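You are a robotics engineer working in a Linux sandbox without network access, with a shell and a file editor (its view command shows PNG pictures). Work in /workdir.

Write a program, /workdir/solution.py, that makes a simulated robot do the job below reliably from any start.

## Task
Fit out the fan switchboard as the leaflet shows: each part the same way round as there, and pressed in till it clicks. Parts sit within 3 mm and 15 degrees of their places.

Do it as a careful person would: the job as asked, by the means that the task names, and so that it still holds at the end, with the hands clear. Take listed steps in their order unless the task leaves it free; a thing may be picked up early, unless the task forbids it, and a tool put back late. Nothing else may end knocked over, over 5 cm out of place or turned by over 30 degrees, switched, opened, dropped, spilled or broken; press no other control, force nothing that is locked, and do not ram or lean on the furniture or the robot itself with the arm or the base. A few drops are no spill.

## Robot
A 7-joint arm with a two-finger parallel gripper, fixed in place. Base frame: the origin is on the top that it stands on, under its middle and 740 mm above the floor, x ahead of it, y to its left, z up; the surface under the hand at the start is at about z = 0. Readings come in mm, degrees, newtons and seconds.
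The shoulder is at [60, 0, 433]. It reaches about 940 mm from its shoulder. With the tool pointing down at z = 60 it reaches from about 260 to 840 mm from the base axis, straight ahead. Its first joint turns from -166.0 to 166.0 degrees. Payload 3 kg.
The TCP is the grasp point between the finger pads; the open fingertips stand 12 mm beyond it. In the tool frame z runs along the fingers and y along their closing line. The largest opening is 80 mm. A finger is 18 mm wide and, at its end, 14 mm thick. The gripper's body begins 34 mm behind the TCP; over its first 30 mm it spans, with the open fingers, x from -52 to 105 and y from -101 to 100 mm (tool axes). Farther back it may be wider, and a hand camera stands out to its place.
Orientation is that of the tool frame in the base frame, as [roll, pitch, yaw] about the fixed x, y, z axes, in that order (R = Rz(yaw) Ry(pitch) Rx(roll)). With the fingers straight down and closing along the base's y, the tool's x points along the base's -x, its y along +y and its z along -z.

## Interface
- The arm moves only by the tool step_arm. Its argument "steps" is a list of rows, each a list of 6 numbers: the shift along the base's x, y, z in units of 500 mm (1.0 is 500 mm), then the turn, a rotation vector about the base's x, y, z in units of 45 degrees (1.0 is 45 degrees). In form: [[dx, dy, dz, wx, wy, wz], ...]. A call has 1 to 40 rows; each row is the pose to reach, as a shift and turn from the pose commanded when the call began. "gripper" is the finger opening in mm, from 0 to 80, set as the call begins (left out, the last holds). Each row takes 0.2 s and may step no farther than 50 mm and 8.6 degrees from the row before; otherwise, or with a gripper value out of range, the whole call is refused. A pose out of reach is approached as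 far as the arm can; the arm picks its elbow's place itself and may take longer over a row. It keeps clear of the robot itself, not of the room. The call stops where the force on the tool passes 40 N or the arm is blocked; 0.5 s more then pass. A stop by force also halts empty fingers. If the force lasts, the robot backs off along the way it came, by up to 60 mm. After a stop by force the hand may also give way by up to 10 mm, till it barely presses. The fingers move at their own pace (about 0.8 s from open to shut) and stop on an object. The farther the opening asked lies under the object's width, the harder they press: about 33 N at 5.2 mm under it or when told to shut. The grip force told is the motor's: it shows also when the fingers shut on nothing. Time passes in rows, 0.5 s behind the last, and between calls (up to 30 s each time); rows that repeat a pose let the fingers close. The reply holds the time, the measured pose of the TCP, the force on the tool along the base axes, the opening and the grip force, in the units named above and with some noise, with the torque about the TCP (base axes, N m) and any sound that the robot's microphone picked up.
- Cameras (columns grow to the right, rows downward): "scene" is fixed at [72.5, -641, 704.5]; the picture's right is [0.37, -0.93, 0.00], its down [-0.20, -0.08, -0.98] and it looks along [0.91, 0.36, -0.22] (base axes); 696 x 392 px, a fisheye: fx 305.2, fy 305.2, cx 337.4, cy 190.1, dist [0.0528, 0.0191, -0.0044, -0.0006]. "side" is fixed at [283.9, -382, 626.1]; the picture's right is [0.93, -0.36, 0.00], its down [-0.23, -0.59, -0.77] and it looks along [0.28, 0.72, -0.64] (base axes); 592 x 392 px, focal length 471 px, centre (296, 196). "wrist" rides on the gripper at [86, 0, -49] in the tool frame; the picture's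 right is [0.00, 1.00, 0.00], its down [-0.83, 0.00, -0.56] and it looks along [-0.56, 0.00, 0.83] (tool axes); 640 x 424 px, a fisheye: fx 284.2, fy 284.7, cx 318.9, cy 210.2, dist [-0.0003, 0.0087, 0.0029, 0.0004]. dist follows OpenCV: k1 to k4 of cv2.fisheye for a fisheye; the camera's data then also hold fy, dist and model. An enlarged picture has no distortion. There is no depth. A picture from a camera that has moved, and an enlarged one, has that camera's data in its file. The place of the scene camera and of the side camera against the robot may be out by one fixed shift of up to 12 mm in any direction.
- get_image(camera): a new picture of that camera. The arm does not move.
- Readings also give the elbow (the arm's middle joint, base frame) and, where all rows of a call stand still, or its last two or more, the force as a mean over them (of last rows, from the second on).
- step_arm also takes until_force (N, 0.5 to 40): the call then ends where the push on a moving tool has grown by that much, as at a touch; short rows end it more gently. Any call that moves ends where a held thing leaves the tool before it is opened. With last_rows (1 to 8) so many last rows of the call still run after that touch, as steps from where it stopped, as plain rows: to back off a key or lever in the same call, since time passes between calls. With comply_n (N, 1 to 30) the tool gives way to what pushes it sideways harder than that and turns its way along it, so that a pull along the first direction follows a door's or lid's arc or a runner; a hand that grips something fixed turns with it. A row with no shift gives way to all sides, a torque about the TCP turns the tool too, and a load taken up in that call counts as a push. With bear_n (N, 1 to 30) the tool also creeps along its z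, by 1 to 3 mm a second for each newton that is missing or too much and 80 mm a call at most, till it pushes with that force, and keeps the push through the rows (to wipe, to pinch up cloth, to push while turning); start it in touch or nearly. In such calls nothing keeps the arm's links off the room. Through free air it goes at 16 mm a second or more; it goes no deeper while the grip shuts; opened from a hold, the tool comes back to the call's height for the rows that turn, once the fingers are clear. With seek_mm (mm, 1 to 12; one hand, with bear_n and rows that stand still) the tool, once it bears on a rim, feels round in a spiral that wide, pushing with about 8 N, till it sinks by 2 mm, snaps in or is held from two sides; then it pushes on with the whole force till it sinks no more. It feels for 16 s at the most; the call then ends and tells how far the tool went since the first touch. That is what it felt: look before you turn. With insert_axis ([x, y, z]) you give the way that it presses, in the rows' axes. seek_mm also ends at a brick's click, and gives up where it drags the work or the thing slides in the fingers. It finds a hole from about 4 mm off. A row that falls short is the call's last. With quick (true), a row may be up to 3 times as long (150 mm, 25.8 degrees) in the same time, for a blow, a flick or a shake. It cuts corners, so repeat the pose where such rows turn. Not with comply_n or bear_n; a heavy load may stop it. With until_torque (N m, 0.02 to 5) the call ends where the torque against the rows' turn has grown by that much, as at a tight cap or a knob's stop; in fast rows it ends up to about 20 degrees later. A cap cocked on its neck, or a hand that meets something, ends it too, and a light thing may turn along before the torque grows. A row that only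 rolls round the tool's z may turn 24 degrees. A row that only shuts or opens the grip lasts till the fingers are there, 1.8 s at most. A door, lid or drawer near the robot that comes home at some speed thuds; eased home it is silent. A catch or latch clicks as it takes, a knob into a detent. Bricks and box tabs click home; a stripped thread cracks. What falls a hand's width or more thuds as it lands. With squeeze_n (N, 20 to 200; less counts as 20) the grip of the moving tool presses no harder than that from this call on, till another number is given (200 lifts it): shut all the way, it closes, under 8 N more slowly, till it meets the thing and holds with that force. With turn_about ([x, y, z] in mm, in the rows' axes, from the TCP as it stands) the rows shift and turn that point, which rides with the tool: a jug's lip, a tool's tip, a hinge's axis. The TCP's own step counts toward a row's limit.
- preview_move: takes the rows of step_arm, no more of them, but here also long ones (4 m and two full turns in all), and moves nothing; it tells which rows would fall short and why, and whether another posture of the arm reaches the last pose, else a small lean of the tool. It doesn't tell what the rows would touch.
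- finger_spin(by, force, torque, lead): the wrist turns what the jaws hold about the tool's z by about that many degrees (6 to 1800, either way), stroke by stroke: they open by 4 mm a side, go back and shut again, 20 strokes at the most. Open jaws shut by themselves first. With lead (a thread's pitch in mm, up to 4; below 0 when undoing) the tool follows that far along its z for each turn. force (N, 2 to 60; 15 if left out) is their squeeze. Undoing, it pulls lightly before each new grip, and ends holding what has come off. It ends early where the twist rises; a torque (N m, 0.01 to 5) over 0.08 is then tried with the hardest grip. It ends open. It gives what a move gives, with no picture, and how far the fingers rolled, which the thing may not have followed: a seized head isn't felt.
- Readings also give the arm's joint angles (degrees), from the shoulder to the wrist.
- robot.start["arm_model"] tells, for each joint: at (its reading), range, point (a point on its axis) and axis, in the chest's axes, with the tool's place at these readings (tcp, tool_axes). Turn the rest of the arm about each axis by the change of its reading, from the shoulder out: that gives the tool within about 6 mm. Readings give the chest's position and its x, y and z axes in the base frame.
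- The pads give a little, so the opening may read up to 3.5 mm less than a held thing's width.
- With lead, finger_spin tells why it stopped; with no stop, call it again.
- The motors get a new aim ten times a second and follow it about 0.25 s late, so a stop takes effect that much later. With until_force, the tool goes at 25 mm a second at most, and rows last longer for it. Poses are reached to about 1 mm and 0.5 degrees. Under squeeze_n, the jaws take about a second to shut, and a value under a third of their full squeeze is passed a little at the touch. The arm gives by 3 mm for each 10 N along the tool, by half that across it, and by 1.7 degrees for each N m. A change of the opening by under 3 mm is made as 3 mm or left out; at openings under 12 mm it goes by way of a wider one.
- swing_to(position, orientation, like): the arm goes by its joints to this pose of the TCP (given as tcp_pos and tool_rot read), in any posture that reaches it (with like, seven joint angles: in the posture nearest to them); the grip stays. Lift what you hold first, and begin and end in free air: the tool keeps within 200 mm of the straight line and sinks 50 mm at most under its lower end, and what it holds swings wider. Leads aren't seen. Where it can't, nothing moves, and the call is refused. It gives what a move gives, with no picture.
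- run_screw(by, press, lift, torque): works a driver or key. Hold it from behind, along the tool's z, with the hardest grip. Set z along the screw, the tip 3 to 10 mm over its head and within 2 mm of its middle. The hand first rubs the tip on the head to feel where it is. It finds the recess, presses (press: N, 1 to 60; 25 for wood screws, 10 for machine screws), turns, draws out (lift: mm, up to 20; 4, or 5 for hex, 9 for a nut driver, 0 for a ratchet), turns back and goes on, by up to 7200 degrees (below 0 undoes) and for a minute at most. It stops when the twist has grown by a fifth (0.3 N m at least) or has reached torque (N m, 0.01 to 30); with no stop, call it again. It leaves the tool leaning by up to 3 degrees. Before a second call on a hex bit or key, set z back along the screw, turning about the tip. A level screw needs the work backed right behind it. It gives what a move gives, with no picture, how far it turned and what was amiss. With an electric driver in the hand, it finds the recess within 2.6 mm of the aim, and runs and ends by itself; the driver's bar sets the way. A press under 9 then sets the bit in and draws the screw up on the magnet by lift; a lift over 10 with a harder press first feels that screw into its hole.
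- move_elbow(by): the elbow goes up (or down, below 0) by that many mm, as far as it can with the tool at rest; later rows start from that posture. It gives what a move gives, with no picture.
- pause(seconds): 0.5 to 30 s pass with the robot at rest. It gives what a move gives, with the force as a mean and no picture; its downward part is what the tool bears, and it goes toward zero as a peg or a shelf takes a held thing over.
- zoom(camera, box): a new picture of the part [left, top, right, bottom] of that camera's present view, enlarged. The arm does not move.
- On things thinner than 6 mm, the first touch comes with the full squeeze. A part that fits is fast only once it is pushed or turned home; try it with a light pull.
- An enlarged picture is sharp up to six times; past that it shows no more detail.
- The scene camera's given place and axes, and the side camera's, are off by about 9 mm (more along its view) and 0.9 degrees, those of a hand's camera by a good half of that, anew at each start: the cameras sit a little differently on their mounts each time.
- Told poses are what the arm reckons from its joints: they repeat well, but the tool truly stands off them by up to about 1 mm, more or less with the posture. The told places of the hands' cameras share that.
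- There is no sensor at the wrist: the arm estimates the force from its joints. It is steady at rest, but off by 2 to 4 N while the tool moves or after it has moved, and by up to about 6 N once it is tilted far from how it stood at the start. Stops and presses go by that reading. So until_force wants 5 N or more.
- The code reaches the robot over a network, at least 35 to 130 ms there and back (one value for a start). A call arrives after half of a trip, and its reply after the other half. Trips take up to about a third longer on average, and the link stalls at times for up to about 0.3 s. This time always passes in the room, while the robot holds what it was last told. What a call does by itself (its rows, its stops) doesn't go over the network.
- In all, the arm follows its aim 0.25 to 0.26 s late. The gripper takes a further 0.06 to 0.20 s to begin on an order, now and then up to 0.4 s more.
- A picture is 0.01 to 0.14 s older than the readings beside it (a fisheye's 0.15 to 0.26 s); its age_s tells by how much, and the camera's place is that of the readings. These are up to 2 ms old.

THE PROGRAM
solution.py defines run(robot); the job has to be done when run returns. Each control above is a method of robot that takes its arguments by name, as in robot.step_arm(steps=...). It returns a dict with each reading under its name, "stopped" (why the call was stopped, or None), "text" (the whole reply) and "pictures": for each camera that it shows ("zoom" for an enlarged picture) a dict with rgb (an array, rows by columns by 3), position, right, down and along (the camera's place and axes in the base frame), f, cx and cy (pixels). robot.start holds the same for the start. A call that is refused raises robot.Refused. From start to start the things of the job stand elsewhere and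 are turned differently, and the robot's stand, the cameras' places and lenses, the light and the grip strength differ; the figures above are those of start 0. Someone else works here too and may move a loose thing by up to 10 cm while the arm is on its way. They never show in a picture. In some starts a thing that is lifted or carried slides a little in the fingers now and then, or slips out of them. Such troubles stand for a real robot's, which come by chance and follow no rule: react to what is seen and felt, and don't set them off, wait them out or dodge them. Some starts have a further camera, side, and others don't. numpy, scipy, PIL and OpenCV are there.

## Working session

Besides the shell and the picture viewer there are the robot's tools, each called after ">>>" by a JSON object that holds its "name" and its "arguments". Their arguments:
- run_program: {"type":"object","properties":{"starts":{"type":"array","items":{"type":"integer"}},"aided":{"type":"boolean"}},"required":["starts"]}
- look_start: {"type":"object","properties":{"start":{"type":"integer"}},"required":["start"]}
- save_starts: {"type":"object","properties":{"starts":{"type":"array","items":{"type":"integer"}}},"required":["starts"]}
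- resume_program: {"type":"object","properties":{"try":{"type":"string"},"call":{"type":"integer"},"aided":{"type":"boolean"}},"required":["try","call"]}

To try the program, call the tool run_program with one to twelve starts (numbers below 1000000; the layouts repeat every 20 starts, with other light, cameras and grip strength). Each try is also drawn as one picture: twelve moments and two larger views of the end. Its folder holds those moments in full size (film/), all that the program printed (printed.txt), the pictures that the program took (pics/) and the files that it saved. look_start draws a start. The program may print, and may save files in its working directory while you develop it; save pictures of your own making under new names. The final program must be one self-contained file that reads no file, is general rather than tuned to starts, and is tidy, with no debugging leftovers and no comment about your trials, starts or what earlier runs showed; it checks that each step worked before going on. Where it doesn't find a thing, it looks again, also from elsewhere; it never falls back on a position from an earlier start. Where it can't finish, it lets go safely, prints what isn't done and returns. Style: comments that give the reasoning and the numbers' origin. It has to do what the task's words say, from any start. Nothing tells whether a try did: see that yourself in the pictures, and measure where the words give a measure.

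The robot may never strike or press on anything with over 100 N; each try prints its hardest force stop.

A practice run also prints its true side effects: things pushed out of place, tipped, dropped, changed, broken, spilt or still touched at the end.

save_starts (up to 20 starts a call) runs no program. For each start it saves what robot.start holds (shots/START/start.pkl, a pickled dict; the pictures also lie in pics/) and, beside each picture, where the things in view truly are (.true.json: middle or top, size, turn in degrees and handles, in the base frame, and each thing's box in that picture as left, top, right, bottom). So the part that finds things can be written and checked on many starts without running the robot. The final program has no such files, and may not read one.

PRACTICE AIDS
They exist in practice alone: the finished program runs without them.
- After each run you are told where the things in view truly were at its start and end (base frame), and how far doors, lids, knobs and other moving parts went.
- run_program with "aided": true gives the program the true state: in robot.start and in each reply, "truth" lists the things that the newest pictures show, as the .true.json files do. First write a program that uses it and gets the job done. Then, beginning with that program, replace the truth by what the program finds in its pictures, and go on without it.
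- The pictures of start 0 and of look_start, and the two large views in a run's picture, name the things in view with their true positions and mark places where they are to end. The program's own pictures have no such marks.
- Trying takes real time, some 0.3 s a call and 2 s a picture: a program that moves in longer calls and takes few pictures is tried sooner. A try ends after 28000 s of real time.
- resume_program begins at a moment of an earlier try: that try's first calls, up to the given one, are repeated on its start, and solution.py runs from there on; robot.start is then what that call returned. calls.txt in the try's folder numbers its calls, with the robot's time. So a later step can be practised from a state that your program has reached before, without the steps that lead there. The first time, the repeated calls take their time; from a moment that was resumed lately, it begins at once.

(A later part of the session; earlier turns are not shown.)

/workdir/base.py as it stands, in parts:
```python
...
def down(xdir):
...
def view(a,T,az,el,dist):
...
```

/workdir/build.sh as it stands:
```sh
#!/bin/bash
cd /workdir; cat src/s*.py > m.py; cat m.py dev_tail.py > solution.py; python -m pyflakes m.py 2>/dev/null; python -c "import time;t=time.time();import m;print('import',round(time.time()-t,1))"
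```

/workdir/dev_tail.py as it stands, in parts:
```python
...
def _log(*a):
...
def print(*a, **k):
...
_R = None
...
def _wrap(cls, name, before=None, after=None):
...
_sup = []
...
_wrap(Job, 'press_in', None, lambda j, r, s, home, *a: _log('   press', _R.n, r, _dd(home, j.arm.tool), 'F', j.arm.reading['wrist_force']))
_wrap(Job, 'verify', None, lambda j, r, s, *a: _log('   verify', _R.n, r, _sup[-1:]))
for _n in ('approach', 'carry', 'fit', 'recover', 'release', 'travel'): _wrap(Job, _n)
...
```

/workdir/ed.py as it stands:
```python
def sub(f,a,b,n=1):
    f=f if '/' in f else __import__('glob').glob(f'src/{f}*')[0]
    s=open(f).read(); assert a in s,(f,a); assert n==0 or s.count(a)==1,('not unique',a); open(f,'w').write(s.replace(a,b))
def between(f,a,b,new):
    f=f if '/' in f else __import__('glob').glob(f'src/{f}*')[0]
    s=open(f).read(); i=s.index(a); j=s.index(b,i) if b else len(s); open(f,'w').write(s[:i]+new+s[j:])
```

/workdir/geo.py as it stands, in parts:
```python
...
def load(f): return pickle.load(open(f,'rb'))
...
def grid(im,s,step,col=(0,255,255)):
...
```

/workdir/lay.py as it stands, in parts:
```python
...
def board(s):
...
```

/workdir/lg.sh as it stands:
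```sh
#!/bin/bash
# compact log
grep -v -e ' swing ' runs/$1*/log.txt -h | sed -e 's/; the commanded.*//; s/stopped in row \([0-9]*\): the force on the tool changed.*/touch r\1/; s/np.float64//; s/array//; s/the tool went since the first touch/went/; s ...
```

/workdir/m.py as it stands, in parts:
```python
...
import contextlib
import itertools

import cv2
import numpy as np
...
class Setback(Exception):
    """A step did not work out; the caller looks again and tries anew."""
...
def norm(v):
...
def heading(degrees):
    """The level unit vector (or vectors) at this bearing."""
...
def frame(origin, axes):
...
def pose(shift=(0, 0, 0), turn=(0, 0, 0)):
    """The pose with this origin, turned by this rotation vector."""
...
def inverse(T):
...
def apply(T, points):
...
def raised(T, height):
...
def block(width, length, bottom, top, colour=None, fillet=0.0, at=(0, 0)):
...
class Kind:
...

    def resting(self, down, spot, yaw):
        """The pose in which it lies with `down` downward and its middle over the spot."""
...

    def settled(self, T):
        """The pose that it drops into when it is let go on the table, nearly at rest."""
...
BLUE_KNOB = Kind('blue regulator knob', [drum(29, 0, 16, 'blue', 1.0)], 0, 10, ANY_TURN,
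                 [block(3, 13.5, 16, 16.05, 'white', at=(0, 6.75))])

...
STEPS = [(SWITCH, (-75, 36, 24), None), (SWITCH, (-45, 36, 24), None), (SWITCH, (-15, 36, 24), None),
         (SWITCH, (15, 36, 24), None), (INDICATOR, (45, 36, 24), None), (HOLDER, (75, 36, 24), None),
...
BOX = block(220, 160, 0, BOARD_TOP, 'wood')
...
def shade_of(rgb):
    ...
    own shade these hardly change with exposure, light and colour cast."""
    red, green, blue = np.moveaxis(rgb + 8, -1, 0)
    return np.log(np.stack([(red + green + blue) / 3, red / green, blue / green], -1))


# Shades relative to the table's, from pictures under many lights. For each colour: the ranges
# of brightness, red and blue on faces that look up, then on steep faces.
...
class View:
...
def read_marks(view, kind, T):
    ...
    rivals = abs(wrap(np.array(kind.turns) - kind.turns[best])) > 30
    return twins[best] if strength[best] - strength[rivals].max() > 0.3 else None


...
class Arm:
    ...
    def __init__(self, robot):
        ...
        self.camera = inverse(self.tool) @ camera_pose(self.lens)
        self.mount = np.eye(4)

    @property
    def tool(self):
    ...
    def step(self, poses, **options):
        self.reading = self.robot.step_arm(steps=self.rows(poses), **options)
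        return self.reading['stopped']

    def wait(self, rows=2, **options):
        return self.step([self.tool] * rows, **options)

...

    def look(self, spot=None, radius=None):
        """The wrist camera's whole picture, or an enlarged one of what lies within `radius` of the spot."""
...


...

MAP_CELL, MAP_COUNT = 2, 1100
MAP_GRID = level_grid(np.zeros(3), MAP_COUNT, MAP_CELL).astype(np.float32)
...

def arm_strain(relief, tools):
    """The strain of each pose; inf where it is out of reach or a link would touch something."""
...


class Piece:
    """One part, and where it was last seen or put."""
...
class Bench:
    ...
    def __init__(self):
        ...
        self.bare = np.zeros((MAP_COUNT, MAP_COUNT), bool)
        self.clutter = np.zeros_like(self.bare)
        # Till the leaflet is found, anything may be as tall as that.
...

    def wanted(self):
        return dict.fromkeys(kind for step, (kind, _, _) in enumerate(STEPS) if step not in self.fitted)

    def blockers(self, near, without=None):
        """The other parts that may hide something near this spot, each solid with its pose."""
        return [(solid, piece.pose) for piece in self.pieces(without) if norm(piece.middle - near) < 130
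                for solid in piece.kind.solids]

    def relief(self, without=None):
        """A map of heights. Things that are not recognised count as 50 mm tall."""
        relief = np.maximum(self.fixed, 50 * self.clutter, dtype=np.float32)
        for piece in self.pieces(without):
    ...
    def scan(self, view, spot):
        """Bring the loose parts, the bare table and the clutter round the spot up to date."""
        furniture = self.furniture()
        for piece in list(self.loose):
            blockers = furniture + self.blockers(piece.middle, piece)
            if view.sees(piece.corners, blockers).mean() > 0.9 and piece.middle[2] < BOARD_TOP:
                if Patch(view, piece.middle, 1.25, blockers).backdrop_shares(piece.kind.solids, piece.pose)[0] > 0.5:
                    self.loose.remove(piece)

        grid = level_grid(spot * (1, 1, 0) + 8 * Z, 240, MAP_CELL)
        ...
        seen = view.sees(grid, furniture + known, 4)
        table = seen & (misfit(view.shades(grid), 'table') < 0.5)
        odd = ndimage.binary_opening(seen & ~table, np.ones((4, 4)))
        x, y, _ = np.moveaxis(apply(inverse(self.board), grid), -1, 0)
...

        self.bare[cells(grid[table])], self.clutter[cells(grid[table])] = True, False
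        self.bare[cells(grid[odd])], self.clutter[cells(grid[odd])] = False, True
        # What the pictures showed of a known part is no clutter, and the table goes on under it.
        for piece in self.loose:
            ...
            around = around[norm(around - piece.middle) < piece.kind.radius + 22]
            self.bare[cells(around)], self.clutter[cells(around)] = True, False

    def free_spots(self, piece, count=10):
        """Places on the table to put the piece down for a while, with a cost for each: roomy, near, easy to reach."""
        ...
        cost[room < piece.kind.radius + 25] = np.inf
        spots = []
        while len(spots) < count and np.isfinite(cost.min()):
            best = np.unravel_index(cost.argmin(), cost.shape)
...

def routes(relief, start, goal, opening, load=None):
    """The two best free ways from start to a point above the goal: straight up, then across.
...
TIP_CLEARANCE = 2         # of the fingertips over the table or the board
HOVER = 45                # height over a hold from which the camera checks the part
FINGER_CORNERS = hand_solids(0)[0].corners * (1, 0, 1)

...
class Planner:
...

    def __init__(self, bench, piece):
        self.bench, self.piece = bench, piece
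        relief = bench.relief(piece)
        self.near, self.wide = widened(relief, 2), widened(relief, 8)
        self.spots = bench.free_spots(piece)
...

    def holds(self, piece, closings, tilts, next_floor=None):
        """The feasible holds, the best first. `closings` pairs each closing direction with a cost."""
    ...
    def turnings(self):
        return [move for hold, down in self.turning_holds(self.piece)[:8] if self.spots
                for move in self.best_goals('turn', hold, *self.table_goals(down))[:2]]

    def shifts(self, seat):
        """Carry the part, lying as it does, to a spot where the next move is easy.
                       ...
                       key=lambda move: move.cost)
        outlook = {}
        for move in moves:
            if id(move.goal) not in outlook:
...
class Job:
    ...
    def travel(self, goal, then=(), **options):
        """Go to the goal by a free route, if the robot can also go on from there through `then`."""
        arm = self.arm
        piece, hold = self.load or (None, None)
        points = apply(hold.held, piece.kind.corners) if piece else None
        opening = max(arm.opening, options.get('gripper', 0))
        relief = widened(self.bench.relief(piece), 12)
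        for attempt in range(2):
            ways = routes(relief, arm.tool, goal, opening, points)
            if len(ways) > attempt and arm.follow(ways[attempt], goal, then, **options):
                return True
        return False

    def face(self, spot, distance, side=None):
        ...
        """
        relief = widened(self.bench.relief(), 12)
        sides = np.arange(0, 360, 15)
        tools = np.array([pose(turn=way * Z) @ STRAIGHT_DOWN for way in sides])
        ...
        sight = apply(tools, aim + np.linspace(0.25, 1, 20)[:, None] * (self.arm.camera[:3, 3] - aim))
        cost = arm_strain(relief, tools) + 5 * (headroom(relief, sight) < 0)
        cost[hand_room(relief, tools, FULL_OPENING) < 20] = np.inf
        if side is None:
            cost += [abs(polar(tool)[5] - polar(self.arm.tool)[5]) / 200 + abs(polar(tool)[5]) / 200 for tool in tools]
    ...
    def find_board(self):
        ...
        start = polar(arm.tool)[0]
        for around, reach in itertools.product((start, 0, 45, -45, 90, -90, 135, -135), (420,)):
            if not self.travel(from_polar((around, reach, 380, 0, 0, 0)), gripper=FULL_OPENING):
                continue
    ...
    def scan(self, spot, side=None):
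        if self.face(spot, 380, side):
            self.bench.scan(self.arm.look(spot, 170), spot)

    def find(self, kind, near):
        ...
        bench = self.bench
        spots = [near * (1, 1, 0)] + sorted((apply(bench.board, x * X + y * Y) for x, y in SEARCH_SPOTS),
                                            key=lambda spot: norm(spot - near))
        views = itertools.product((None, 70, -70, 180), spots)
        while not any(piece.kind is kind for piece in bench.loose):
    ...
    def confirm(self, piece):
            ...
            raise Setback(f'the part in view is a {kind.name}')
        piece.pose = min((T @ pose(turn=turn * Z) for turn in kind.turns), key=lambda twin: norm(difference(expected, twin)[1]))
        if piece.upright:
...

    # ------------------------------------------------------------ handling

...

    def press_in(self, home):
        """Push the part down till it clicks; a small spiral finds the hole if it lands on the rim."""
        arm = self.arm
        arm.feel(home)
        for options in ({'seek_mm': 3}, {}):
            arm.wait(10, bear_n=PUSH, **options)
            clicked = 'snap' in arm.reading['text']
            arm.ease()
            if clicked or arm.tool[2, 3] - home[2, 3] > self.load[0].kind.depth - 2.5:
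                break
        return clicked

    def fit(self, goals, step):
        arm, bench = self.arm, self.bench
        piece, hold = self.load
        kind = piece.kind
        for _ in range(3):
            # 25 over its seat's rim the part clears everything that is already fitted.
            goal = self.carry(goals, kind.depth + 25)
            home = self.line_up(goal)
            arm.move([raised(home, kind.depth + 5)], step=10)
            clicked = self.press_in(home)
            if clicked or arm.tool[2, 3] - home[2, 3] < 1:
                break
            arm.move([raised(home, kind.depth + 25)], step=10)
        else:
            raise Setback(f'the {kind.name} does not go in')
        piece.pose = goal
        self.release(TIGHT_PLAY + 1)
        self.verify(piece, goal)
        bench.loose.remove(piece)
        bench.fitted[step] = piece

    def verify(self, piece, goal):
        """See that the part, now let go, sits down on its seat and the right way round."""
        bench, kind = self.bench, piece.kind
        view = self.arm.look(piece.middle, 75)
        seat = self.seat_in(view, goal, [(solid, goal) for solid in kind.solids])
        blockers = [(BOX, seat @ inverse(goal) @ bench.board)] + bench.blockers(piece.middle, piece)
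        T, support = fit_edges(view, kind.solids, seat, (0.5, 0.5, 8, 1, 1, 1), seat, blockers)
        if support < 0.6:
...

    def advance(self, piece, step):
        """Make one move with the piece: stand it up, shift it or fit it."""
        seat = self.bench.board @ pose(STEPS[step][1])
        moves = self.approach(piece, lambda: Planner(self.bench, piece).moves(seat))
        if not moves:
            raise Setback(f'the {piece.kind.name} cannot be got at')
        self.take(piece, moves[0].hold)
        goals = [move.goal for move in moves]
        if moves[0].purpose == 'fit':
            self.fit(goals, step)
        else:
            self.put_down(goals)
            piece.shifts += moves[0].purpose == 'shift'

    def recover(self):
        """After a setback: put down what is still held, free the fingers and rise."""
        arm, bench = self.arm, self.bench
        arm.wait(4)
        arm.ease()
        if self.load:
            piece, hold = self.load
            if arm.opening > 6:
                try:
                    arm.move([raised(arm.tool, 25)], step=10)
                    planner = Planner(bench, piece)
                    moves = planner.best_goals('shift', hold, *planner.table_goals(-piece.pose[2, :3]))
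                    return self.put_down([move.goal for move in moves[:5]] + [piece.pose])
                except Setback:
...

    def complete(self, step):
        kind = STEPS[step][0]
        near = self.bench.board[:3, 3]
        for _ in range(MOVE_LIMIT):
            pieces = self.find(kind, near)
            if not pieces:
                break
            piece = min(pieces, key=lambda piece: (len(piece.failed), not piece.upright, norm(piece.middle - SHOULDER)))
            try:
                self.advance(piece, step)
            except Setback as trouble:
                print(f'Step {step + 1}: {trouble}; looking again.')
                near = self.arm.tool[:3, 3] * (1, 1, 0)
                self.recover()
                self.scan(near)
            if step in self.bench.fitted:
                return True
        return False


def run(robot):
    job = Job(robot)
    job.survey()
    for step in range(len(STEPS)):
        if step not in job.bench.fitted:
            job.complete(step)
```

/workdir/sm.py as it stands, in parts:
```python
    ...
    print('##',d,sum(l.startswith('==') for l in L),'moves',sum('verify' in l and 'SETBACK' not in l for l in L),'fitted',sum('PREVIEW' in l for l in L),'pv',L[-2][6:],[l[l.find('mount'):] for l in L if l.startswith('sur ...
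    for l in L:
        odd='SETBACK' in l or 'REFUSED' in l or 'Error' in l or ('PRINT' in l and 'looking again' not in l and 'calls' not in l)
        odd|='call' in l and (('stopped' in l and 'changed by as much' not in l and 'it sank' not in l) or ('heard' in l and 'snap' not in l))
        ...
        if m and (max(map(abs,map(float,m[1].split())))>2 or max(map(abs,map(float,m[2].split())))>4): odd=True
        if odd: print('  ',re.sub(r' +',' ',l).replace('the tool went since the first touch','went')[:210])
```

```bash
cd /workdir; cp -r src src_015; cat > e1.py <<'E'
from ed import *
sub('s2',"[block(3, 13.5, 16, 16.05, 'white', at=(0, 6.75))])","[block(3, 13.5, 16.55, 16.6, 'white', at=(0, 6.75))])")
sub('s3',"""    red, green, blue = np.moveaxis(rgb + 8, -1, 0)
    return np.log(np.stack([(red + green + blue) / 3, red / green, blue / green], -1))
""","""    red, green, blue = np.moveaxis(rgb + 8, -1, 0)
    level = (red + green + blue) / 3
    # The camera squeezes its highlights together, which would make white pass for grey.
    return np.log(np.stack([level + 2 * (level - 230).clip(0), red / green, blue / green], -1))
""")
sub('s3',"""    return twins[best] if strength[best] - strength[rivals].max() > 0.3 else None
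""","""    if strength[best] - strength[rivals].max() < 0.3:
        return None
    if kind.round:
        # A pointer's own edges tell its way better than its place on the face does.
        pointer, _ = fit_edges(view, kind.marks, twins[best], (0.5, 0.5, 1, 0, 0, 15), twins[best])
        return frame(T[:3, 3], pointer[:3, :3])
    return twins[best]
""")
between('s5','def arm_strain(','class Piece','''def link_room(relief, links):
    return headroom(relief, (links[:, :, None] + LINK_SKIN).reshape(len(links), -1, 3)) - 10


class Space:
    """Where the hand and the arm fit among the things of a relief."""

    def __init__(self, relief):
        # Things stand within 2 mm of where they were seen, and a moving arm strays by up to 10.
        self.near, self.wide = widened(relief, 2), widened(relief, 11)

    def rate(self, tools, openings):
        """The cost of working at each pose: its strain and more where it is tight; inf where it cannot be done."""
        openings, cost = np.broadcast_to(openings, len(tools)), np.full(len(tools), np.inf)
        fits = hand_room(self.near, tools, openings) > 1
        if fits.any():
            tools, openings = tools[fits], openings[fits]
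            _, strain, links = postures(tools)
            # The hand comes from above and leaves that way.
            strain = np.maximum(strain, postures(raised(tools, HOVER))[1])
            strain += (hand_room(self.wide, tools, openings) < 1) + 1.5 * (link_room(self.wide, links) < 0)
            cost[fits] = np.where(link_room(self.near, links) > 0, strain, np.inf)
        return cost

    def route_cost(self, tools, opening, load):
        """A route keeps a wide margin all along, but where it leads out of or into a tight place."""
        _, strain, links = postures(tools)

        def free(relief, clearance):
            room = np.minimum(hand_room(relief, tools, opening), link_room(relief, links) + clearance)
            if load is not None:
                room = np.minimum(room, headroom(relief, apply(tools, load)))
            return (room > clearance) & np.isfinite(strain)

        roomy = free(self.wide, 12)
        if roomy.all():
            return strain.max()
        fits, inner = free(self.near, 1), np.flatnonzero(roomy)
        if not fits[fits.argmax():].all() or (len(inner) and not roomy[inner[0]:inner[-1]].all()):
            return np.inf
        return strain[fits].max() + 6 * (~roomy).sum() + 20 * (~fits).sum()

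    def routes(self, start, goal, opening, load=None):
        """The two best free ways from start to a point above the goal: straight up, then across.

        `load` holds points of a carried part in the tool's frame. Low ways are best, since a part
        that slips then does not fall far.
        """
        a, b = polar(start), polar(goal)
        travel = abs(b - a) * (np.radians(max(a[1], b[1])), 1, 1, 0, 0, 0)
        count = int(max(norm(travel) / 30, (abs(b - a)[[0, 3, 4, 5]].sum()) / 8)) + 1
        shares = np.linspace(0, 1, count + 1)
        found = [(90, None)] * 2
        for lift, bulge in itertools.product((0, 15, 30, 50, 80, 120, 170, 230, 300), (0, 90, -90, 180)):
            cost = lift / 60 + abs(bulge) / 200
            if cost < found[1][0]:
                numbers = a + (b - a) * shares[:, None]
                numbers[:, 1] += bulge * np.sin(np.pi * shares)
                numbers[:, 2] = np.maximum(numbers[:, 2], min(a[2], b[2]) + lift)
                tools = np.array([from_polar(row) for row in numbers])
                found = sorted([*found, (cost + self.route_cost(tools, opening, load), tools)], key=lambda way: way[0])
        return [tools for _, tools in found[:2] if tools is not None]


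''')
between('s5','def routes(relief',None,'')
sub('s5',"MAP_CELL, MAP_COUNT = 2, 1100","HOVER = 45  # height over a hold from which the camera checks the part\nMAP_CELL, MAP_COUNT = 2, 1100")
sub('s6',"HOVER = 45                # height over a hold from which the camera checks the part\n","")
between('s6',"        relief = bench.relief(piece)\n","    def holds(","""        self.rate = Space(bench.relief(piece)).rate
        self.spots = bench.free_spots(piece)

""")
sub('s6',"self.best_goals('turn', hold, *self.table_goals(down))[:2]]","self.best_goals('turn', hold, *self.table_goals(down))[:6]]")
# clutter heights
sub('s5',"self.clutter = np.zeros_like(self.bare)","self.clutter = np.zeros(self.bare.shape, np.float32)")
sub('s5','''        """A map of heights. Things that are not recognised count as 50 mm tall."""
        relief = np.maximum(self.fixed, 50 * self.clutter, dtype=np.float32)''','''        """A map of heights."""
        relief = np.maximum(self.fixed, self.clutter)''')
sub('s5',"""        self.bare[cells(grid[table])], self.clutter[cells(grid[table])] = True, False
        self.bare[cells(grid[odd])], self.clutter[cells(grid[odd])] = False, True
""","""        # What is not recognised counts as tall as the tallest part, but for the red scrap tray of 24 mm.
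        red = ndimage.binary_dilation(misfit(shades, 'red', True) < 0.5, iterations=6)
        self.bare[cells(grid[table])], self.clutter[cells(grid[table])] = True, 0
        self.bare[cells(grid[odd])], self.clutter[cells(grid[odd])] = False, np.where(red, 25, 46)[odd]
""")
sub('s5',"""        table = seen & (misfit(view.shades(grid), 'table') < 0.5)
""","""        shades = view.shades(grid)
        table = seen & (misfit(shades, 'table') < 0.5)
""")
sub('s5',"self.bare[cells(around)], self.clutter[cells(around)] = True, False","self.bare[cells(around)], self.clutter[cells(around)] = True, 0")
sub('s7',"""        relief = widened(self.bench.relief(piece), 12)
        for attempt in range(2):
            ways = routes(relief, arm.tool, goal, opening, points)
""","""        space = Space(self.bench.relief(piece))
        for attempt in range(2):
            ways = space.routes(arm.tool, goal, opening, points)
""")
sub('s7',"        relief = widened(self.bench.relief(), 12)\n","        relief = Space(self.bench.relief()).wide\n")
sub('s7',"""        cost = arm_strain(relief, tools) + 5 * (headroom(relief, sight) < 0)
        cost[hand_room(relief, tools, FULL_OPENING) < 20] = np.inf
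""","""        _, cost, links = postures(tools)
        cost += 5 * (headroom(relief, sight) < 0)
        cost[(hand_room(relief, tools, FULL_OPENING) < 20) | (link_room(relief, links) < 0)] = np.inf
""")
E
python e1.py; ./build.sh
cat > t_route.py <<'E'
"""kinematic dry run of the job: planner + routes"""
from rp import *; import sys,time,t_plan
from t_plan import world,desc
def jiggle(b,rng):
    for p in b.loose:
        if rng.random()<.5:
            for _ in range(20):
                T=pose(p.middle*(1,1,0)+heading(rng.uniform(0,360))*rng.uniform(20,100),rng.uniform(-40,40)*Z)@pose(-p.middle*(1,1,0))@p.pose
                q=Piece(p.kind,T); R=widened(b.relief(p),12)
                if R[cells(q.corners)].max()==0 and b.bare[cells(q.corners)].all() and 200<norm(q.middle[:2])<860: p.pose=T; break
def dry(s,seed=None,verbose=False):
    b=world(s); out=[]; tot=0; worst=0
    tray=block(100,80,0,25); stamp(b.clutter,apply(b.board@pose((465,-30,0)),tray.corners))
    if seed is not None: jiggle(b,np.random.default_rng(seed))
    tool=from_polar((polar(b.board@STRAIGHT_DOWN)[0],450,300,0,0,0))
    for i,(k,place,_) in enumerate(STEPS):
        seat=b.board@pose(place); p=min((p for p in b.loose if p.kind is k),key=lambda p:norm(p.middle-SHOULDER)); line=[]
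        for n in range(7):
            mv=Planner(b,p).moves(seat)
            if not mv: line.append(f'STUCK {p.middle.round()}'); break
            S=Space(b.relief()); holds=list(dict.fromkeys(x.hold for x in mv))[:5]
            h=None
            for j,hh in enumerate(holds):
                r=S.routes(tool,raised(hh.tool,HOVER),max(hh.opening,60))
                if r: h=hh; break
            if h is None: line.append(f'NOROUTE {p.middle.round()}'); break
            c=S.route_cost(r[0],max(h.opening,60),None)
            if j or c>6: line.append(f'[HOLD{j} c{c:.0f}]')
            S=Space(b.relief(p)); m=None; pts=apply(h.held,k.corners)
            for j,mm in enumerate([x for x in mv if x.hold is h][:6]):
                g=mm.goal@inverse(h.held); r=S.routes(raised(h.tool,20),raised(g,k.depth+25 if mm.purpose=='fit' else 35),h.width,pts)
                if r: m=mm; break
            if m is None: line.append(f'NOCARRY {desc(mv[0])}'); break
            c=S.route_cost(r[0],h.width,pts)
            if j or c>6: line.append(f'[GOAL{j} c{c:.0f}]')
            line.append(desc(m)); tot+=1; tool=raised(g,HOVER); worst=max(worst,m.hold.cost)
            if m.purpose=='fit': break
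            p.shifts+=m.purpose=='shift'; p.pose=k.settled(m.goal)
        else: line.append('LOOP')
        b.loose.remove(p); p.pose=seat; b.fitted[i]=p
        l=f"  {k.name[:12]:12} "+' '.join(line)
        if verbose or any(w in l for w in ('STUCK','NO','LOOP','[')): out.append(l)
    print('start',s,seed,'moves',tot,f'worst {worst:.1f}',flush=True)
    if out: print('\n'.join(out),flush=True)
if __name__=='__main__':
    seed=None if sys.argv[1]=='-' else int(sys.argv[1])
    for s in map(int,sys.argv[2:]): dry(s,None if seed is None else seed+s)
E
export OMP_NUM_THREADS=1 OPENBLAS_NUM_THREADS=1; (python t_route.py - 0 1 2 3 4 5 6 7 8 9 > o1.txt 2>&1 &) ; time python t_route.py - 10 11 12 13 14 15 16 17 18 19 > o2.txt 2>&1; sleep 20; cat o1.txt o2.txt
```

```text
import 0.4
start 0 None moves 24 worst 3.3
start 1 None moves 27 worst 4.9
start 2 None moves 23 worst 3.2
start 3 None moves 28 worst 4.9
start 4 None moves 25 worst 2.5
start 5 None moves 26 worst 2.8
start 6 None moves 21 worst 3.5
start 7 None moves 26 worst 4.9
start 8 None moves 24 worst 4.2
start 9 None moves 26 worst 4.1
start 10 None moves 23 worst 4.5
  grey dimmer  [HOLD0 c8] [GOAL0 c8] turn(3.8 w45+14 r264 t45>r438 t38) fit(1.1 w45+14 r435 t0>r370 t0)
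start 11 None moves 24 worst 3.2
start 12 None moves 23 worst 3.0
start 13 None moves 26 worst 3.9
start 14 None moves 25 worst 3.3
start 15 None moves 23 worst 3.2
start 16 None moves 26 worst 3.9
start 17 None moves 26 worst 2.8
start 18 None moves 26 worst 3.0
start 19 None moves 23 worst 2.9
real	2m16.833s
user	2m15.116s
sys	0m0.904s
```

```bash
cd /workdir; ./build.sh; grep -n "class Space" -A3 src/s5_bench.py | head; grep -n "arm_strain\|routes(" src/*.py; export OMP_NUM_THREADS=1 OPENBLAS_NUM_THREADS=1; cp m.py /tmp/m_snapshot.py; (python t_route.py 100 0 1 2 3 4 5 6 7 8 9 > o1.txt 2>&1 &) ; python t_route.py 100 10 11 12 13 14 15 16 17 18 19 > o2.txt 2>&1; sleep 25; cat o1.txt o2.txt
```

```text
import 0.5
58:class Space:
59-    """Where the hand and the arm fit among the things of a relief."""
60-
61-    def __init__(self, relief):
src/s5_bench.py:96:    def routes(self, start, goal, opening, load=None):
src/s7_job.py:26:            ways = space.routes(arm.tool, goal, opening, points)
start 0 100 moves 24 worst 3.2
start 1 101 moves 28 worst 2.5
start 2 102 moves 23 worst 3.2
start 3 103 moves 28 worst 4.9
start 4 104 moves 26 worst 3.6
start 5 105 moves 25 worst 2.7
start 6 106 moves 23 worst 2.5
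start 7 107 moves 26 worst 3.3
start 8 108 moves 24 worst 2.7
start 9 109 moves 26 worst 4.1
start 10 110 moves 23 worst 4.5
start 11 111 moves 23 worst 3.2
start 12 112 moves 21 worst 3.0
  green fuse c STUCK [ 502. -379.    8.]
start 13 113 moves 25 worst 3.9
start 14 114 moves 27 worst 3.3
start 15 115 moves 23 worst 3.2
start 16 116 moves 26 worst 3.9
start 17 117 moves 25 worst 2.5
start 18 118 moves 25 worst 3.0
start 19 119 moves 24 worst 2.8
```

```bash
cd /workdir; cat > e2.py <<'E'
from ed import *
# --- bench: surplus
sub('s5',"""    def wanted(self):
        return dict.fromkeys(kind for step, (kind, _, _) in enumerate(STEPS) if step not in self.fitted)
""","""    def wanted(self):
        return Counter(kind for step, (kind, _, _) in enumerate(STEPS) if step not in self.fitted)

    def doubtful(self):
        \"\"\"The pieces of a kind that is listed too often: one was mistaken, or has been moved and listed twice.\"\"\"
        surplus = Counter(piece.kind for piece in self.loose) - self.wanted()
        return [piece for piece in self.loose if piece.kind in surplus]
""")
sub('s5',"""        furniture = self.furniture()
        for piece in list(self.loose):""","""        furniture, doubtful = self.furniture(), self.doubtful()
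        for piece in list(self.loose):""")
sub('s5',"""                if Patch(view, piece.middle, 1.25, blockers).backdrop_shares(piece.kind.solids, piece.pose)[0] > 0.5:
                    self.loose.remove(piece)
""","""                gone, _ = Patch(view, piece.middle, 1.25, blockers).backdrop_shares(piece.kind.solids, piece.pose)
                if gone > 0.5 or (piece in doubtful and norm(piece.middle - spot) < 100):
                    self.loose.remove(piece)
""")
sub('s1',"import itertools\n","import itertools\nfrom collections import Counter\n")
# --- arm: refusals
sub('s4',"""        self.reading = self.robot.step_arm(steps=self.rows(poses), **options)
        return""","""        try:
            self.reading = self.robot.step_arm(steps=self.rows(poses), **options)
        except self.robot.Refused as refusal:
            raise Setback(f'a move was refused: {refusal}') from refusal
        return""")
sub('s4','''    def look(self, spot=None''','''    def clicked(self):
        return 'snap' in self.reading['text']

    def look(self, spot=None''')
# --- job
sub('s7',"""        for around, reach in itertools.product((start, 0, 45, -45, 90, -90, 135, -135), (420,)):
            if not self.travel(from_polar((around, reach, 380, 0, 0, 0)), gripper=FULL_OPENING):""",
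"""        for roll, around in itertools.product((0, 60, -60), (start, 0, 45, -45, 90, -90, 135, -135)):
            if not self.travel(from_polar((around, 420, 380, 0, 0, roll)), gripper=FULL_OPENING):""")
between('s7',"        spots = [near * (1, 1, 0)] + sorted","        views = itertools","""        spots = [near, *(piece.middle for piece in bench.doubtful())]
        spots += sorted((apply(bench.board, x * X + y * Y) for x, y in SEARCH_SPOTS), key=lambda spot: norm(spot - near))
""")
sub('s7',"""        if self.face(spot, 380, side):
""","""        spot = spot * (1, 1, 0)
        if self.face(spot, 380, side):
""")
between('s7',"    def advance(self","    def recover(",'''    def advance(self, piece, step):
        """Make one move for the piece: stand it up, shift it or fit it, or else clear a neighbour away."""
        bench = self.bench
        seat = bench.board @ pose(STEPS[step][1])
        moves = self.approach(piece, lambda: Planner(bench, piece).moves(seat))
        if not moves:
            piece, moves = self.approach_neighbour(piece)
        self.take(piece, moves[0].hold)
        goals = [move.goal for move in moves]
        if moves[0].purpose == 'fit':
            self.fit(goals, step)
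        else:
            self.put_down(goals)
            piece.shifts += moves[0].purpose == 'shift'

    def approach_neighbour(self, piece):
        """The nearest loose part within the hand's span of this one that can be shifted, and the moves for that."""
        bench = self.bench
        piece.failed.append(piece.pose)
        for other in sorted(bench.loose, key=lambda other: norm(other.middle - piece.middle))[1:]:
            if norm(other.middle - piece.middle) < 140:
                moves = self.approach(other, lambda: Planner(bench, other, piece.middle).shifts())
                if moves:
                    return other, moves
        raise Setback(f'the {piece.kind.name} cannot be got at')

''')
between('s7',"    def complete(self",None,'''    def complete(self, step):
        """Work on one step till its part is fitted, looking again after each setback."""
        kind = STEPS[step][0]
        near, troubled = self.bench.board[:3, 3], False
        for _ in range(MOVE_LIMIT):
            try:
                if troubled:
                    self.recover()
                    self.scan(near)
                troubled = False
                pieces = self.find(kind, near)
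                if not pieces:
                    print(f'Step {step + 1}: no {kind.name} is to be seen.')
                    return
                self.advance(min(pieces, key=lambda piece: (
                    len(piece.failed), not piece.upright, piece.shifts == 0, norm(piece.middle - SHOULDER))), step)
            except Setback as trouble:
                print(f'Step {step + 1}: {trouble}.')
                near, troubled = self.arm.tool[:3, 3], True
            if step in self.bench.fitted:
                return
        self.retire()

    def assemble(self):
        """The leaflet's steps in their order, then once more those that were given up while the bench was fuller."""
        for step, (_, _, base) in 2 * list(enumerate(STEPS)):
            if step not in self.bench.fitted and (base is None or base in self.bench.fitted):
                self.complete(step)

    def retire(self):
        """Let go of whatever is still held and take the hand well clear."""
        with contextlib.suppress(Setback):
            if self.load:
                self.recover()
            self.travel(from_polar((polar(self.arm.tool)[0], 420, 330, 0, 0, 0)), gripper=FULL_OPENING)


def run(robot):
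    job = Job(robot)
    for _ in range(3):
        try:
            job.survey()
        except Setback as trouble:
            print(f'Survey: {trouble}.')
        else:
            job.assemble()
            break
    job.retire()
    left = [kind.name for step, (kind, _, _) in enumerate(STEPS) if step not in job.bench.fitted]
    print(f'Not fitted: {", ".join(left)}.' if left else 'All parts are fitted.')
''')
between('s7',"        arm = self.arm\n        arm.feel(home)","    def fit(self","""        arm = self.arm
        arm.feel(home)
        for options in ({'seek_mm': 3}, {}):
            arm.wait(10, bear_n=PUSH, **options)
            clicked = arm.clicked()
            arm.ease()
            if clicked or arm.tool[2, 3] - home[2, 3] > self.load[0].kind.depth - 2.5:
                break
        return clicked

""")
# --- planner
sub('s6','''    def __init__(self, bench, piece):
''','''    def __init__(self, bench, piece, avoid=None):
''')
sub('s6',"        self.spots = bench.free_spots(piece)\n","        self.spots = bench.free_spots(piece, avoid)\n")
sub('s6',"    def shifts(self, seat):","    def shifts(self, seat=None):")
sub('s6',"""        outlook = {}
        for move in moves:""","""        if seat is None:
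            return moves
        outlook = {}
        for move in moves:""")
sub('s5',"    def free_spots(self, piece, count=10):","    def free_spots(self, piece, avoid=None, count=10):")
sub('s5',"""        spots = []
        while len(spots)""","""        if avoid is not None:
            cost[norm(points - avoid) < 170] = np.inf
        spots = []
        while len(spots)""")
E
python e2.py; ./build.sh; ./lg.sh 015_start2 220 | sed -n '/== 610\|== 60[0-9]/,$p' | tail -12; python - <<'E'
from rp import *
C=calls('015_start2')
for n in range(625,634):
    r=C[n][2]; print(n,C[n][0],{k:v for k,v in C[n][1].items() if k!='steps'},r.get('tcp_pos'),r.get('wrist_force'),[l for l in r['text'].split('\n') if 'heard' in l])
E
```

```text
import 0.3
 confirm 610 [0.6 0.2 0.3] [-0.1 0.1 -8.6] [0.99, 0.98, 0.53]
 take 614 [ 48. 439. 14. 0. 0. -171.] w 29.0 reads 28.1 cost 0.0
 seat [ 0.6 -0.4 0.5] [-0. -0. 0.4] [0.96]
 line_up 624 in hand [ 0. -0.1 -0.1] [ 0.1 -0. 3. ] [0.98, 0.98] home [ 0.6 0.2 34.8] [-0.4 -0. 2.7]
 call 626 t 1063.5 {'until_force': 8} [500.7, 223.3, 70.8] F [-0.4, 1.8, 1.7] w 28.1 touch r4
 call 628 t 1073.0 {'bear_n': 30, 'seek_mm': 3} [502.6, 224.8, 67.3] F [-2.5, -1.5, 12.0] w 28.1 went: [1.7, 1.5, -3.2]|sank
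 call 630 t 1076.5 {'bear_n': 30} [502.8, 225.1, 66.3] F [-8.7, -3.4, 29.6] w 28.1 
 press 631 False [-2.5 1.1 2.6] [-0.1 -0.3 0.5] F [-1.4, 0.3, 9.2]
 call 632 t 1079.3 {'gripper': (38.02906123609721)} [502.6, 225.1, 66.5] F [0.0, 1.3, 0.0] w 37.8 heard: snap
 seat [-0.9 -0.6 0.4] [-0. -0.1 0. ] [0.95]
 verify 634 (([-0.1, 0.1, 0.6]), array([0.1, 0. , 0.1])) [0.96]
PRINT calls 634 cpu 67
625 step_arm {} [500.2, 222.9, 83.7] [0.0, 0.0, 1.1] []
626 step_arm {'until_force': 8} [500.7, 223.3, 70.8] [-0.4, 1.8, 1.7] []
627 step_arm {} [500.7, 223.2, 70.8] [-0.4, 1.7, 1.3] []
628 step_arm {'bear_n': 30, 'seek_mm': 3} [502.6, 224.8, 67.3] [-2.5, -1.5, 12.0] []
629 step_arm {} [502.1, 224.7, 69.6] [0.8, 0.5, -1.2] []
630 step_arm {'bear_n': 30} [502.8, 225.1, 66.3] [-8.7, -3.4, 29.6] []
631 step_arm {} [502.8, 225.0, 66.4] [-1.4, 0.3, 9.2] []
632 step_arm {'gripper': np.float64(38.02906123609721)} [502.6, 225.1, 66.5] [0.0, 1.3, 0.0] ['heard: snap']
633 step_arm {} [501.6, 225.2, 108.0] [-0.7, 0.8, 0.8] []
```

```bash
cd /workdir; python - <<'E'
from rp import *
import re
for d in ('015_start2','015_start1','015_start3'):
    C=calls(d)
    for n,(nm,kw,r) in enumerate(C):
        if 'seek_mm' in kw:
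            k=n-1
            while 'until_force' not in C[k][1]: k-=1
            z0=C[k-1][2]['tcp_pos'][2]; goal=z0+C[k][1]['steps'][-1][2]*500
            print(d[-1],n,'depth',round(z0-goal-5),'left',round(C[k][2]['tcp_pos'][2]-goal,1),'F',C[k][2]['wrist_force'],'snap0' if 'snap' in C[k][2]['text'] else '',re.search(r'first touch: (\[.*?\])',r['text'])[1] if 'first touch' in r['text'] else None,r['wrist_force'],'snap' in r['text'],round(r['clock']-C[n-1][2]['clock'],1))
E
```

```text
2 126 depth 19 left 5.7 F [-0.5, 1.2, 1.2]  [0.0, 1.4, -6.0] [0.3, 0.6, 0.3] True 9.0
2 187 depth 21 left 10.4 F [0.9, 1.2, -2.8]  [-0.6, -1.9, -6.6] [-0.5, 1.5, 1.5] True 8.7
2 233 depth 19 left 11.3 F [-0.4, -0.3, -2.4]  [0.0, 0.5, -6.5] [0.1, 1.7, 0.9] True 5.2
2 297 depth 20 left 11.1 F [-0.9, 0.6, -2.0]  [-0.8, 1.8, -7.4] [0.2, 0.5, 1.4] True 10.3
2 366 depth 20 left 6.2 F [0.0, -0.3, 0.4]  [0.8, -2.1, -6.5] [-0.7, -1.1, 1.9] True 7.9
2 410 depth 20 left 5.1 F [-0.3, 1.3, -0.5]  [-1.0, 0.9, -5.8] [0.0, 0.7, 2.0] True 8.6
2 446 depth 9 left 7.0 F [-0.3, 1.8, 2.6]  [-0.7, 0.6, -8.1] [-1.2, -0.8, 7.0] True 4.0
2 479 depth 20 left 1.5 F [0.2, 1.4, 1.1]  [0.2, -0.7, -1.3] [-0.6, 1.3, 0.9] True 6.8
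2 519 depth 20 left 5.0 F [0.0, 1.3, -0.3]  [-0.7, 1.1, -6.1] [1.2, -1.2, 1.6] True 8.2
2 543 depth 19 left 1.5 F [1.0, 1.9, 5.1]  [-0.1, 0.3, -1.0] [-1.3, 0.5, 4.8] True 2.4
2 582 depth 10 left 1.2 F [0.1, 0.8, 2.5]  [0.5, -0.8, -2.7] [-0.2, -0.1, -0.3] True 7.0
2 628 depth 10 left 1.8 F [-0.4, 1.8, 1.7]  [1.7, 1.5, -3.2] [-2.5, -1.5, 12.0] False 8.6
1 133 depth 20 left 10.9 F [0.4, 1.4, -4.6]  [-1.8, 0.0, -6.5] [-0.8, 1.6, -0.5] True 10.0
1 183 depth 20 left 11.1 F [2.1, 0.2, -4.6]  [0.4, 0.6, -7.1] [0.0, 0.8, -0.7] True 9.6
1 250 depth 20 left 8.8 F [2.0, 0.6, -1.0]  [0.5, 0.7, -6.3] [-0.4, 1.1, 0.1] True 9.1
1 471 depth 20 left 5.3 F [-0.2, 1.7, -1.5]  [-1.4, -0.8, -6.2] [0.8, 2.1, 0.3] True 9.6
1 527 depth 20 left 5.5 F [1.5, 2.7, -2.2]  [-0.4, 0.5, -5.7] [-2.5, 0.7, 0.0] True 9.2
1 614 depth 10 left 9.3 F [1.0, 2.0, -2.8]  [-1.8, -2.1, -3.0] [0.2, 1.2, -0.3] False 16.3
1 626 depth 10 left 8.3 F [2.4, -0.2, -1.4]  [1.4, 1.6, -9.7] [1.1, 2.9, -0.6] True 6.0
1 656 depth 20 left 1.9 F [-0.7, 0.4, -0.5]  [-1.1, -0.2, -1.3] [0.8, -0.9, -0.9] True 7.5
1 735 depth 21 left 5.3 F [0.1, 1.1, -3.1]  [0.6, -1.4, -5.8] [-0.1, 1.8, 0.0] True 8.1
1 765 depth 20 left 1.1 F [0.1, 1.5, 1.6]  [-0.8, 0.2, -1.2] [0.4, 0.3, -1.1] True 7.8
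1 792 depth 9 left 1.0 F [-0.3, 1.5, 3.7]  [-0.4, 0.9, -1.1] [-0.6, -0.5, 0.4] True 7.8
1 820 depth 9 left 1.5 F [-0.3, 0.3, 1.0]  [0.7, 0.6, -1.2] [-1.0, 0.8, -1.4] True 8.0
3 110 depth 20 left 11.2 F [0.2, -1.7, 0.0]  [-0.3, -1.9, -3.4] [0.2, 1.0, 0.6] False 8.6
3 174 depth 20 left 5.1 F [0.2, 0.1, 2.4]  [0.0, -1.0, -5.3] [-1.0, 1.6, 2.3] True 8.5
3 226 depth 20 left 5.5 F [-1.0, -0.4, 4.3]  [-1.3, 0.2, -5.9] [0.5, 0.0, 1.9] True 10.6
3 288 depth 20 left 5.3 F [0.3, -1.5, 2.3]  [0.0, 1.8, -5.7] [1.3, -2.8, 1.8] True 9.1
3 351 depth 20 left 10.9 F [-0.2, -0.2, -1.4]  [-0.4, -0.1, -6.6] [-1.3, -1.6, 1.9] True 4.9
3 422 depth 20 left 5.2 F [-1.9, -1.4, 0.8]  [-0.4, 0.1, -5.6] [-1.2, -2.4, 4.4] True 11.0
3 464 depth 10 left 5.4 F [0.9, -1.5, 1.7]  [-0.5, -0.3, -5.9] [-0.1, -2.5, 3.6] True 4.9
3 494 depth 20 left 1.4 F [-0.3, -0.8, 2.6]  [-0.6, -2.2, -1.0] [-0.7, -0.3, 3.1] True 7.3
3 542 depth 20 left 5.5 F [-1.2, -0.2, 2.6]  [-0.6, 0.2, -6.2] [-0.1, -0.4, 2.1] True 9.3
3 568 depth 20 left 1.3 F [-0.2, -1.9, 2.0]  [1.2, -0.3, -1.1] [-1.2, -2.6, 4.5] True 6.8
3 726 depth 9 left 6.7 F [1.0, 0.2, 2.6]  [-0.2, -0.5, -7.0] [-0.1, 0.1, 1.9] True 2.7
```

```bash
cd /workdir; cat > e3.py <<'E'
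from ed import *
sub('s4','''    def clicked(self):
        return 'snap' in self.reading['text']

''','')
sub('s4',"""            raise Setback(f'a move was refused: {refusal}') from refusal
""","""            raise Setback(f'a move was refused: {refusal}') from refusal
        self.clicked |= 'snap' in self.reading['text']
""")
sub('s4',"        self.mount = np.eye(4)\n","        self.mount = np.eye(4)\n        self.clicked = False  # set when the microphone hears a part snap home\n")
sub('s2','''    def resting(self''','''    def flipped(self, T):
        return T @ pose(self.middle, 180 * X) @ pose(-self.middle)

    def twin(self, T, like):
        """Of the poses that have the same outline as T, the one nearest to `like`."""
        if self.round and T[:3, 2] @ like[:3, 2] < 0:
            T = self.flipped(T)
        return min((T @ pose(turn=turn * Z) for turn in self.turns), key=lambda twin: norm(difference(like, twin)[1]))

    def resting(self''')
between('s7',"        piece.pose = min((T @ pose(turn=turn * Z)","    # ------------------------------------------------------------ handling","""        piece.pose = kind.twin(T, expected)
        if kind.round and kind.marks:
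            # Only the pointer tells a knob's face from its foot.
            if (view.eye - piece.middle) @ piece.pose[:3, 2] < 0:
                other_end = read_marks(view, kind, kind.flipped(piece.pose))
                piece.pose = piece.pose if other_end is None else other_end
            elif piece.upright and piece.failed and read_marks(view, kind, piece.pose) is None:
                piece.pose = kind.flipped(piece.pose)
        if piece.upright:
            marked = read_marks(view, kind, piece.pose)
            if marked is None:
                piece.failed.append(raised(view.tool, -HOVER))
                raise Setback(f'the marks on the {kind.name} cannot be read')
            piece.pose = marked

""")
between('s7',"    def press_in(self","    def advance(self",'''    def press_in(self, home):
        """Push the part down till it clicks. Tells whether it went in; if not, it is still held over the rim."""
        arm = self.arm
        piece, hold = self.load
        arm.clicked = False
        arm.feel(home)
        # A small spiral finds the hole if the part has landed on its rim.
        arm.wait(10, bear_n=PUSH, seek_mm=3)
        arm.ease()
        for regrip in (False, True):
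            height = arm.tool[2, 3] - home[2, 3]
            if arm.clicked or height > piece.kind.depth - 2.5:
                break
            if regrip:
                # The fingers may be holding it askew; let go, it centres itself in the seat.
                arm.wait(3, gripper=hold.width + TIGHT_PLAY)
                arm.move([raised(home, max(height, 0))])
                arm.wait(gripper=0)
            if not arm.clicked:
                arm.wait(10, bear_n=PUSH)
                arm.ease()
        return arm.clicked or arm.tool[2, 3] - home[2, 3] < 1

    def fit(self, goals, step):
        arm, bench = self.arm, self.bench
        piece, _ = self.load
        kind = piece.kind
        for _ in range(3):
            # 25 over its seat's rim the part clears everything that is already fitted.
            goal = self.carry(goals, kind.depth + 25)
            home = self.line_up(goal)
            arm.move([raised(home, kind.depth + 5)], step=10)
            if self.press_in(home):
                break
            arm.move([raised(home, kind.depth + 25)], step=10)
        else:
            if kind.round and not kind.marks:
                # A plain knob that finds no shaft is upside down.
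                self.load[1].held, piece.pose = kind.flipped(self.load[1].held), kind.flipped(piece.pose)
            raise Setback(f'the {kind.name} does not go in')
        piece.pose = goal
        self.release(TIGHT_PLAY + 1)
        self.verify(piece, goal)
        bench.loose.remove(piece)
        bench.fitted[step] = piece

    def verify(self, piece, goal):
        """See that the part, now let go, sits down on its seat and the right way round."""
        arm, bench, kind = self.arm, self.bench, piece.kind
        view = arm.look(piece.middle, 75)
        seat = self.seat_in(view, goal, [(solid, goal) for solid in kind.solids])
        blockers = [(BOX, seat @ inverse(goal) @ bench.board)] + bench.blockers(piece.middle, piece)
        T, support = fit_edges(view, kind.solids, seat, (0.5, 0.5, 8, 1, 1, 1), seat, blockers)
        if support < 0.6:
            if not arm.clicked:
                bench.loose.remove(piece)
                raise Setback(f'the {kind.name} is not seen in its seat')
            T = seat
        marked = read_marks(view, kind, T)
        T = T if marked is None else marked
        shift, turn = difference(seat, T)
        # The task allows 3 mm and 15 degrees; a part that has not clicked stands about 2 mm proud.
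        if norm(shift) > (2.7 if arm.clicked else 1.4) or norm(turn) > 12:
            piece.pose = goal @ inverse(seat) @ T
            raise Setback(f'the {kind.name} does not sit right')

''')
sub('./dev_tail.py',"""_wrap(Job, 'verify', None, lambda j, r, s, *a: _log('   verify', _R.n, r, _sup[-1:]))""",
"""_df = difference; _last = [None]
def difference(a, b):
    _last[0] = r = _df(a, b); return r
_wrap(Job, 'verify', None, lambda j, r, s, *a: _log('   verify', _R.n, *_last[0], _sup[-2:], 'clicked' if j.arm.clicked else 'NOCLICK'))""")
sub('./sm.py',"""        if odd: print('  ',re.sub(r' +',' ',l).replace('the tool went since the first touch','went')[:210])""",
"""        odd|='NOCLICK' in l
        key=re.sub(r'[-0-9.]+','',l)[:70]; seen[key]=seen.get(key,0)+1
        if odd and seen[key]<4 or (odd and 'SETBACK' not in l and 'PRINT' not in l and 'REF' not in l and 'left the' not in l and cnt<25): cnt+=1; print('  ',re.sub(r' +',' ',l).replace('the tool went since the first touch','went')[:190])""")
sub('./sm.py',"    for l in L:\n        odd='SETBACK' in l or 'REFUSED' in l or 'Error' in l or ('PRINT' in l and 'looking again' not in l and 'calls' not in l)","    seen={}; cnt=0\n    for l in L:\n        odd='SETBACK' in l or 'REFUSED' in l or 'Error' in l or ('PRINT' in l and ('Not fitted' in l or 'to be seen' in l))")
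E
python e3.py; ./build.sh; python - <<'E'
from rp import *
import t_scan
# re-run the survey scans of earlier tries with the present vision
for d,s in (('015_start1',1),('015_start2',2),('015_start3',3),('015_start4',4),('013_start0',0)):
    import re
    L=open(f'runs/{d}/log.txt').read(); ns=[int(x) for x in re.findall(r'scan (\d+)',L.split('survey')[0])]
    b,mount=state(d,ns[-1]); b.loose=[]; b.bare[:]=False; b.clutter=np.zeros(b.bare.shape,np.float32)
    for n,v in views(d,mount,set(ns)).items(): b.scan(v,v.eye-v.pose[:3,2]*v.eye[2]/v.pose[2,2])
    print(d,len(b.loose),t_scan.check(b,s))
E
```

```text
import 0.5
015_start1 12 []
015_start2 12 []
015_start3 12 []
015_start4 12 []
013_start0 12 []
```

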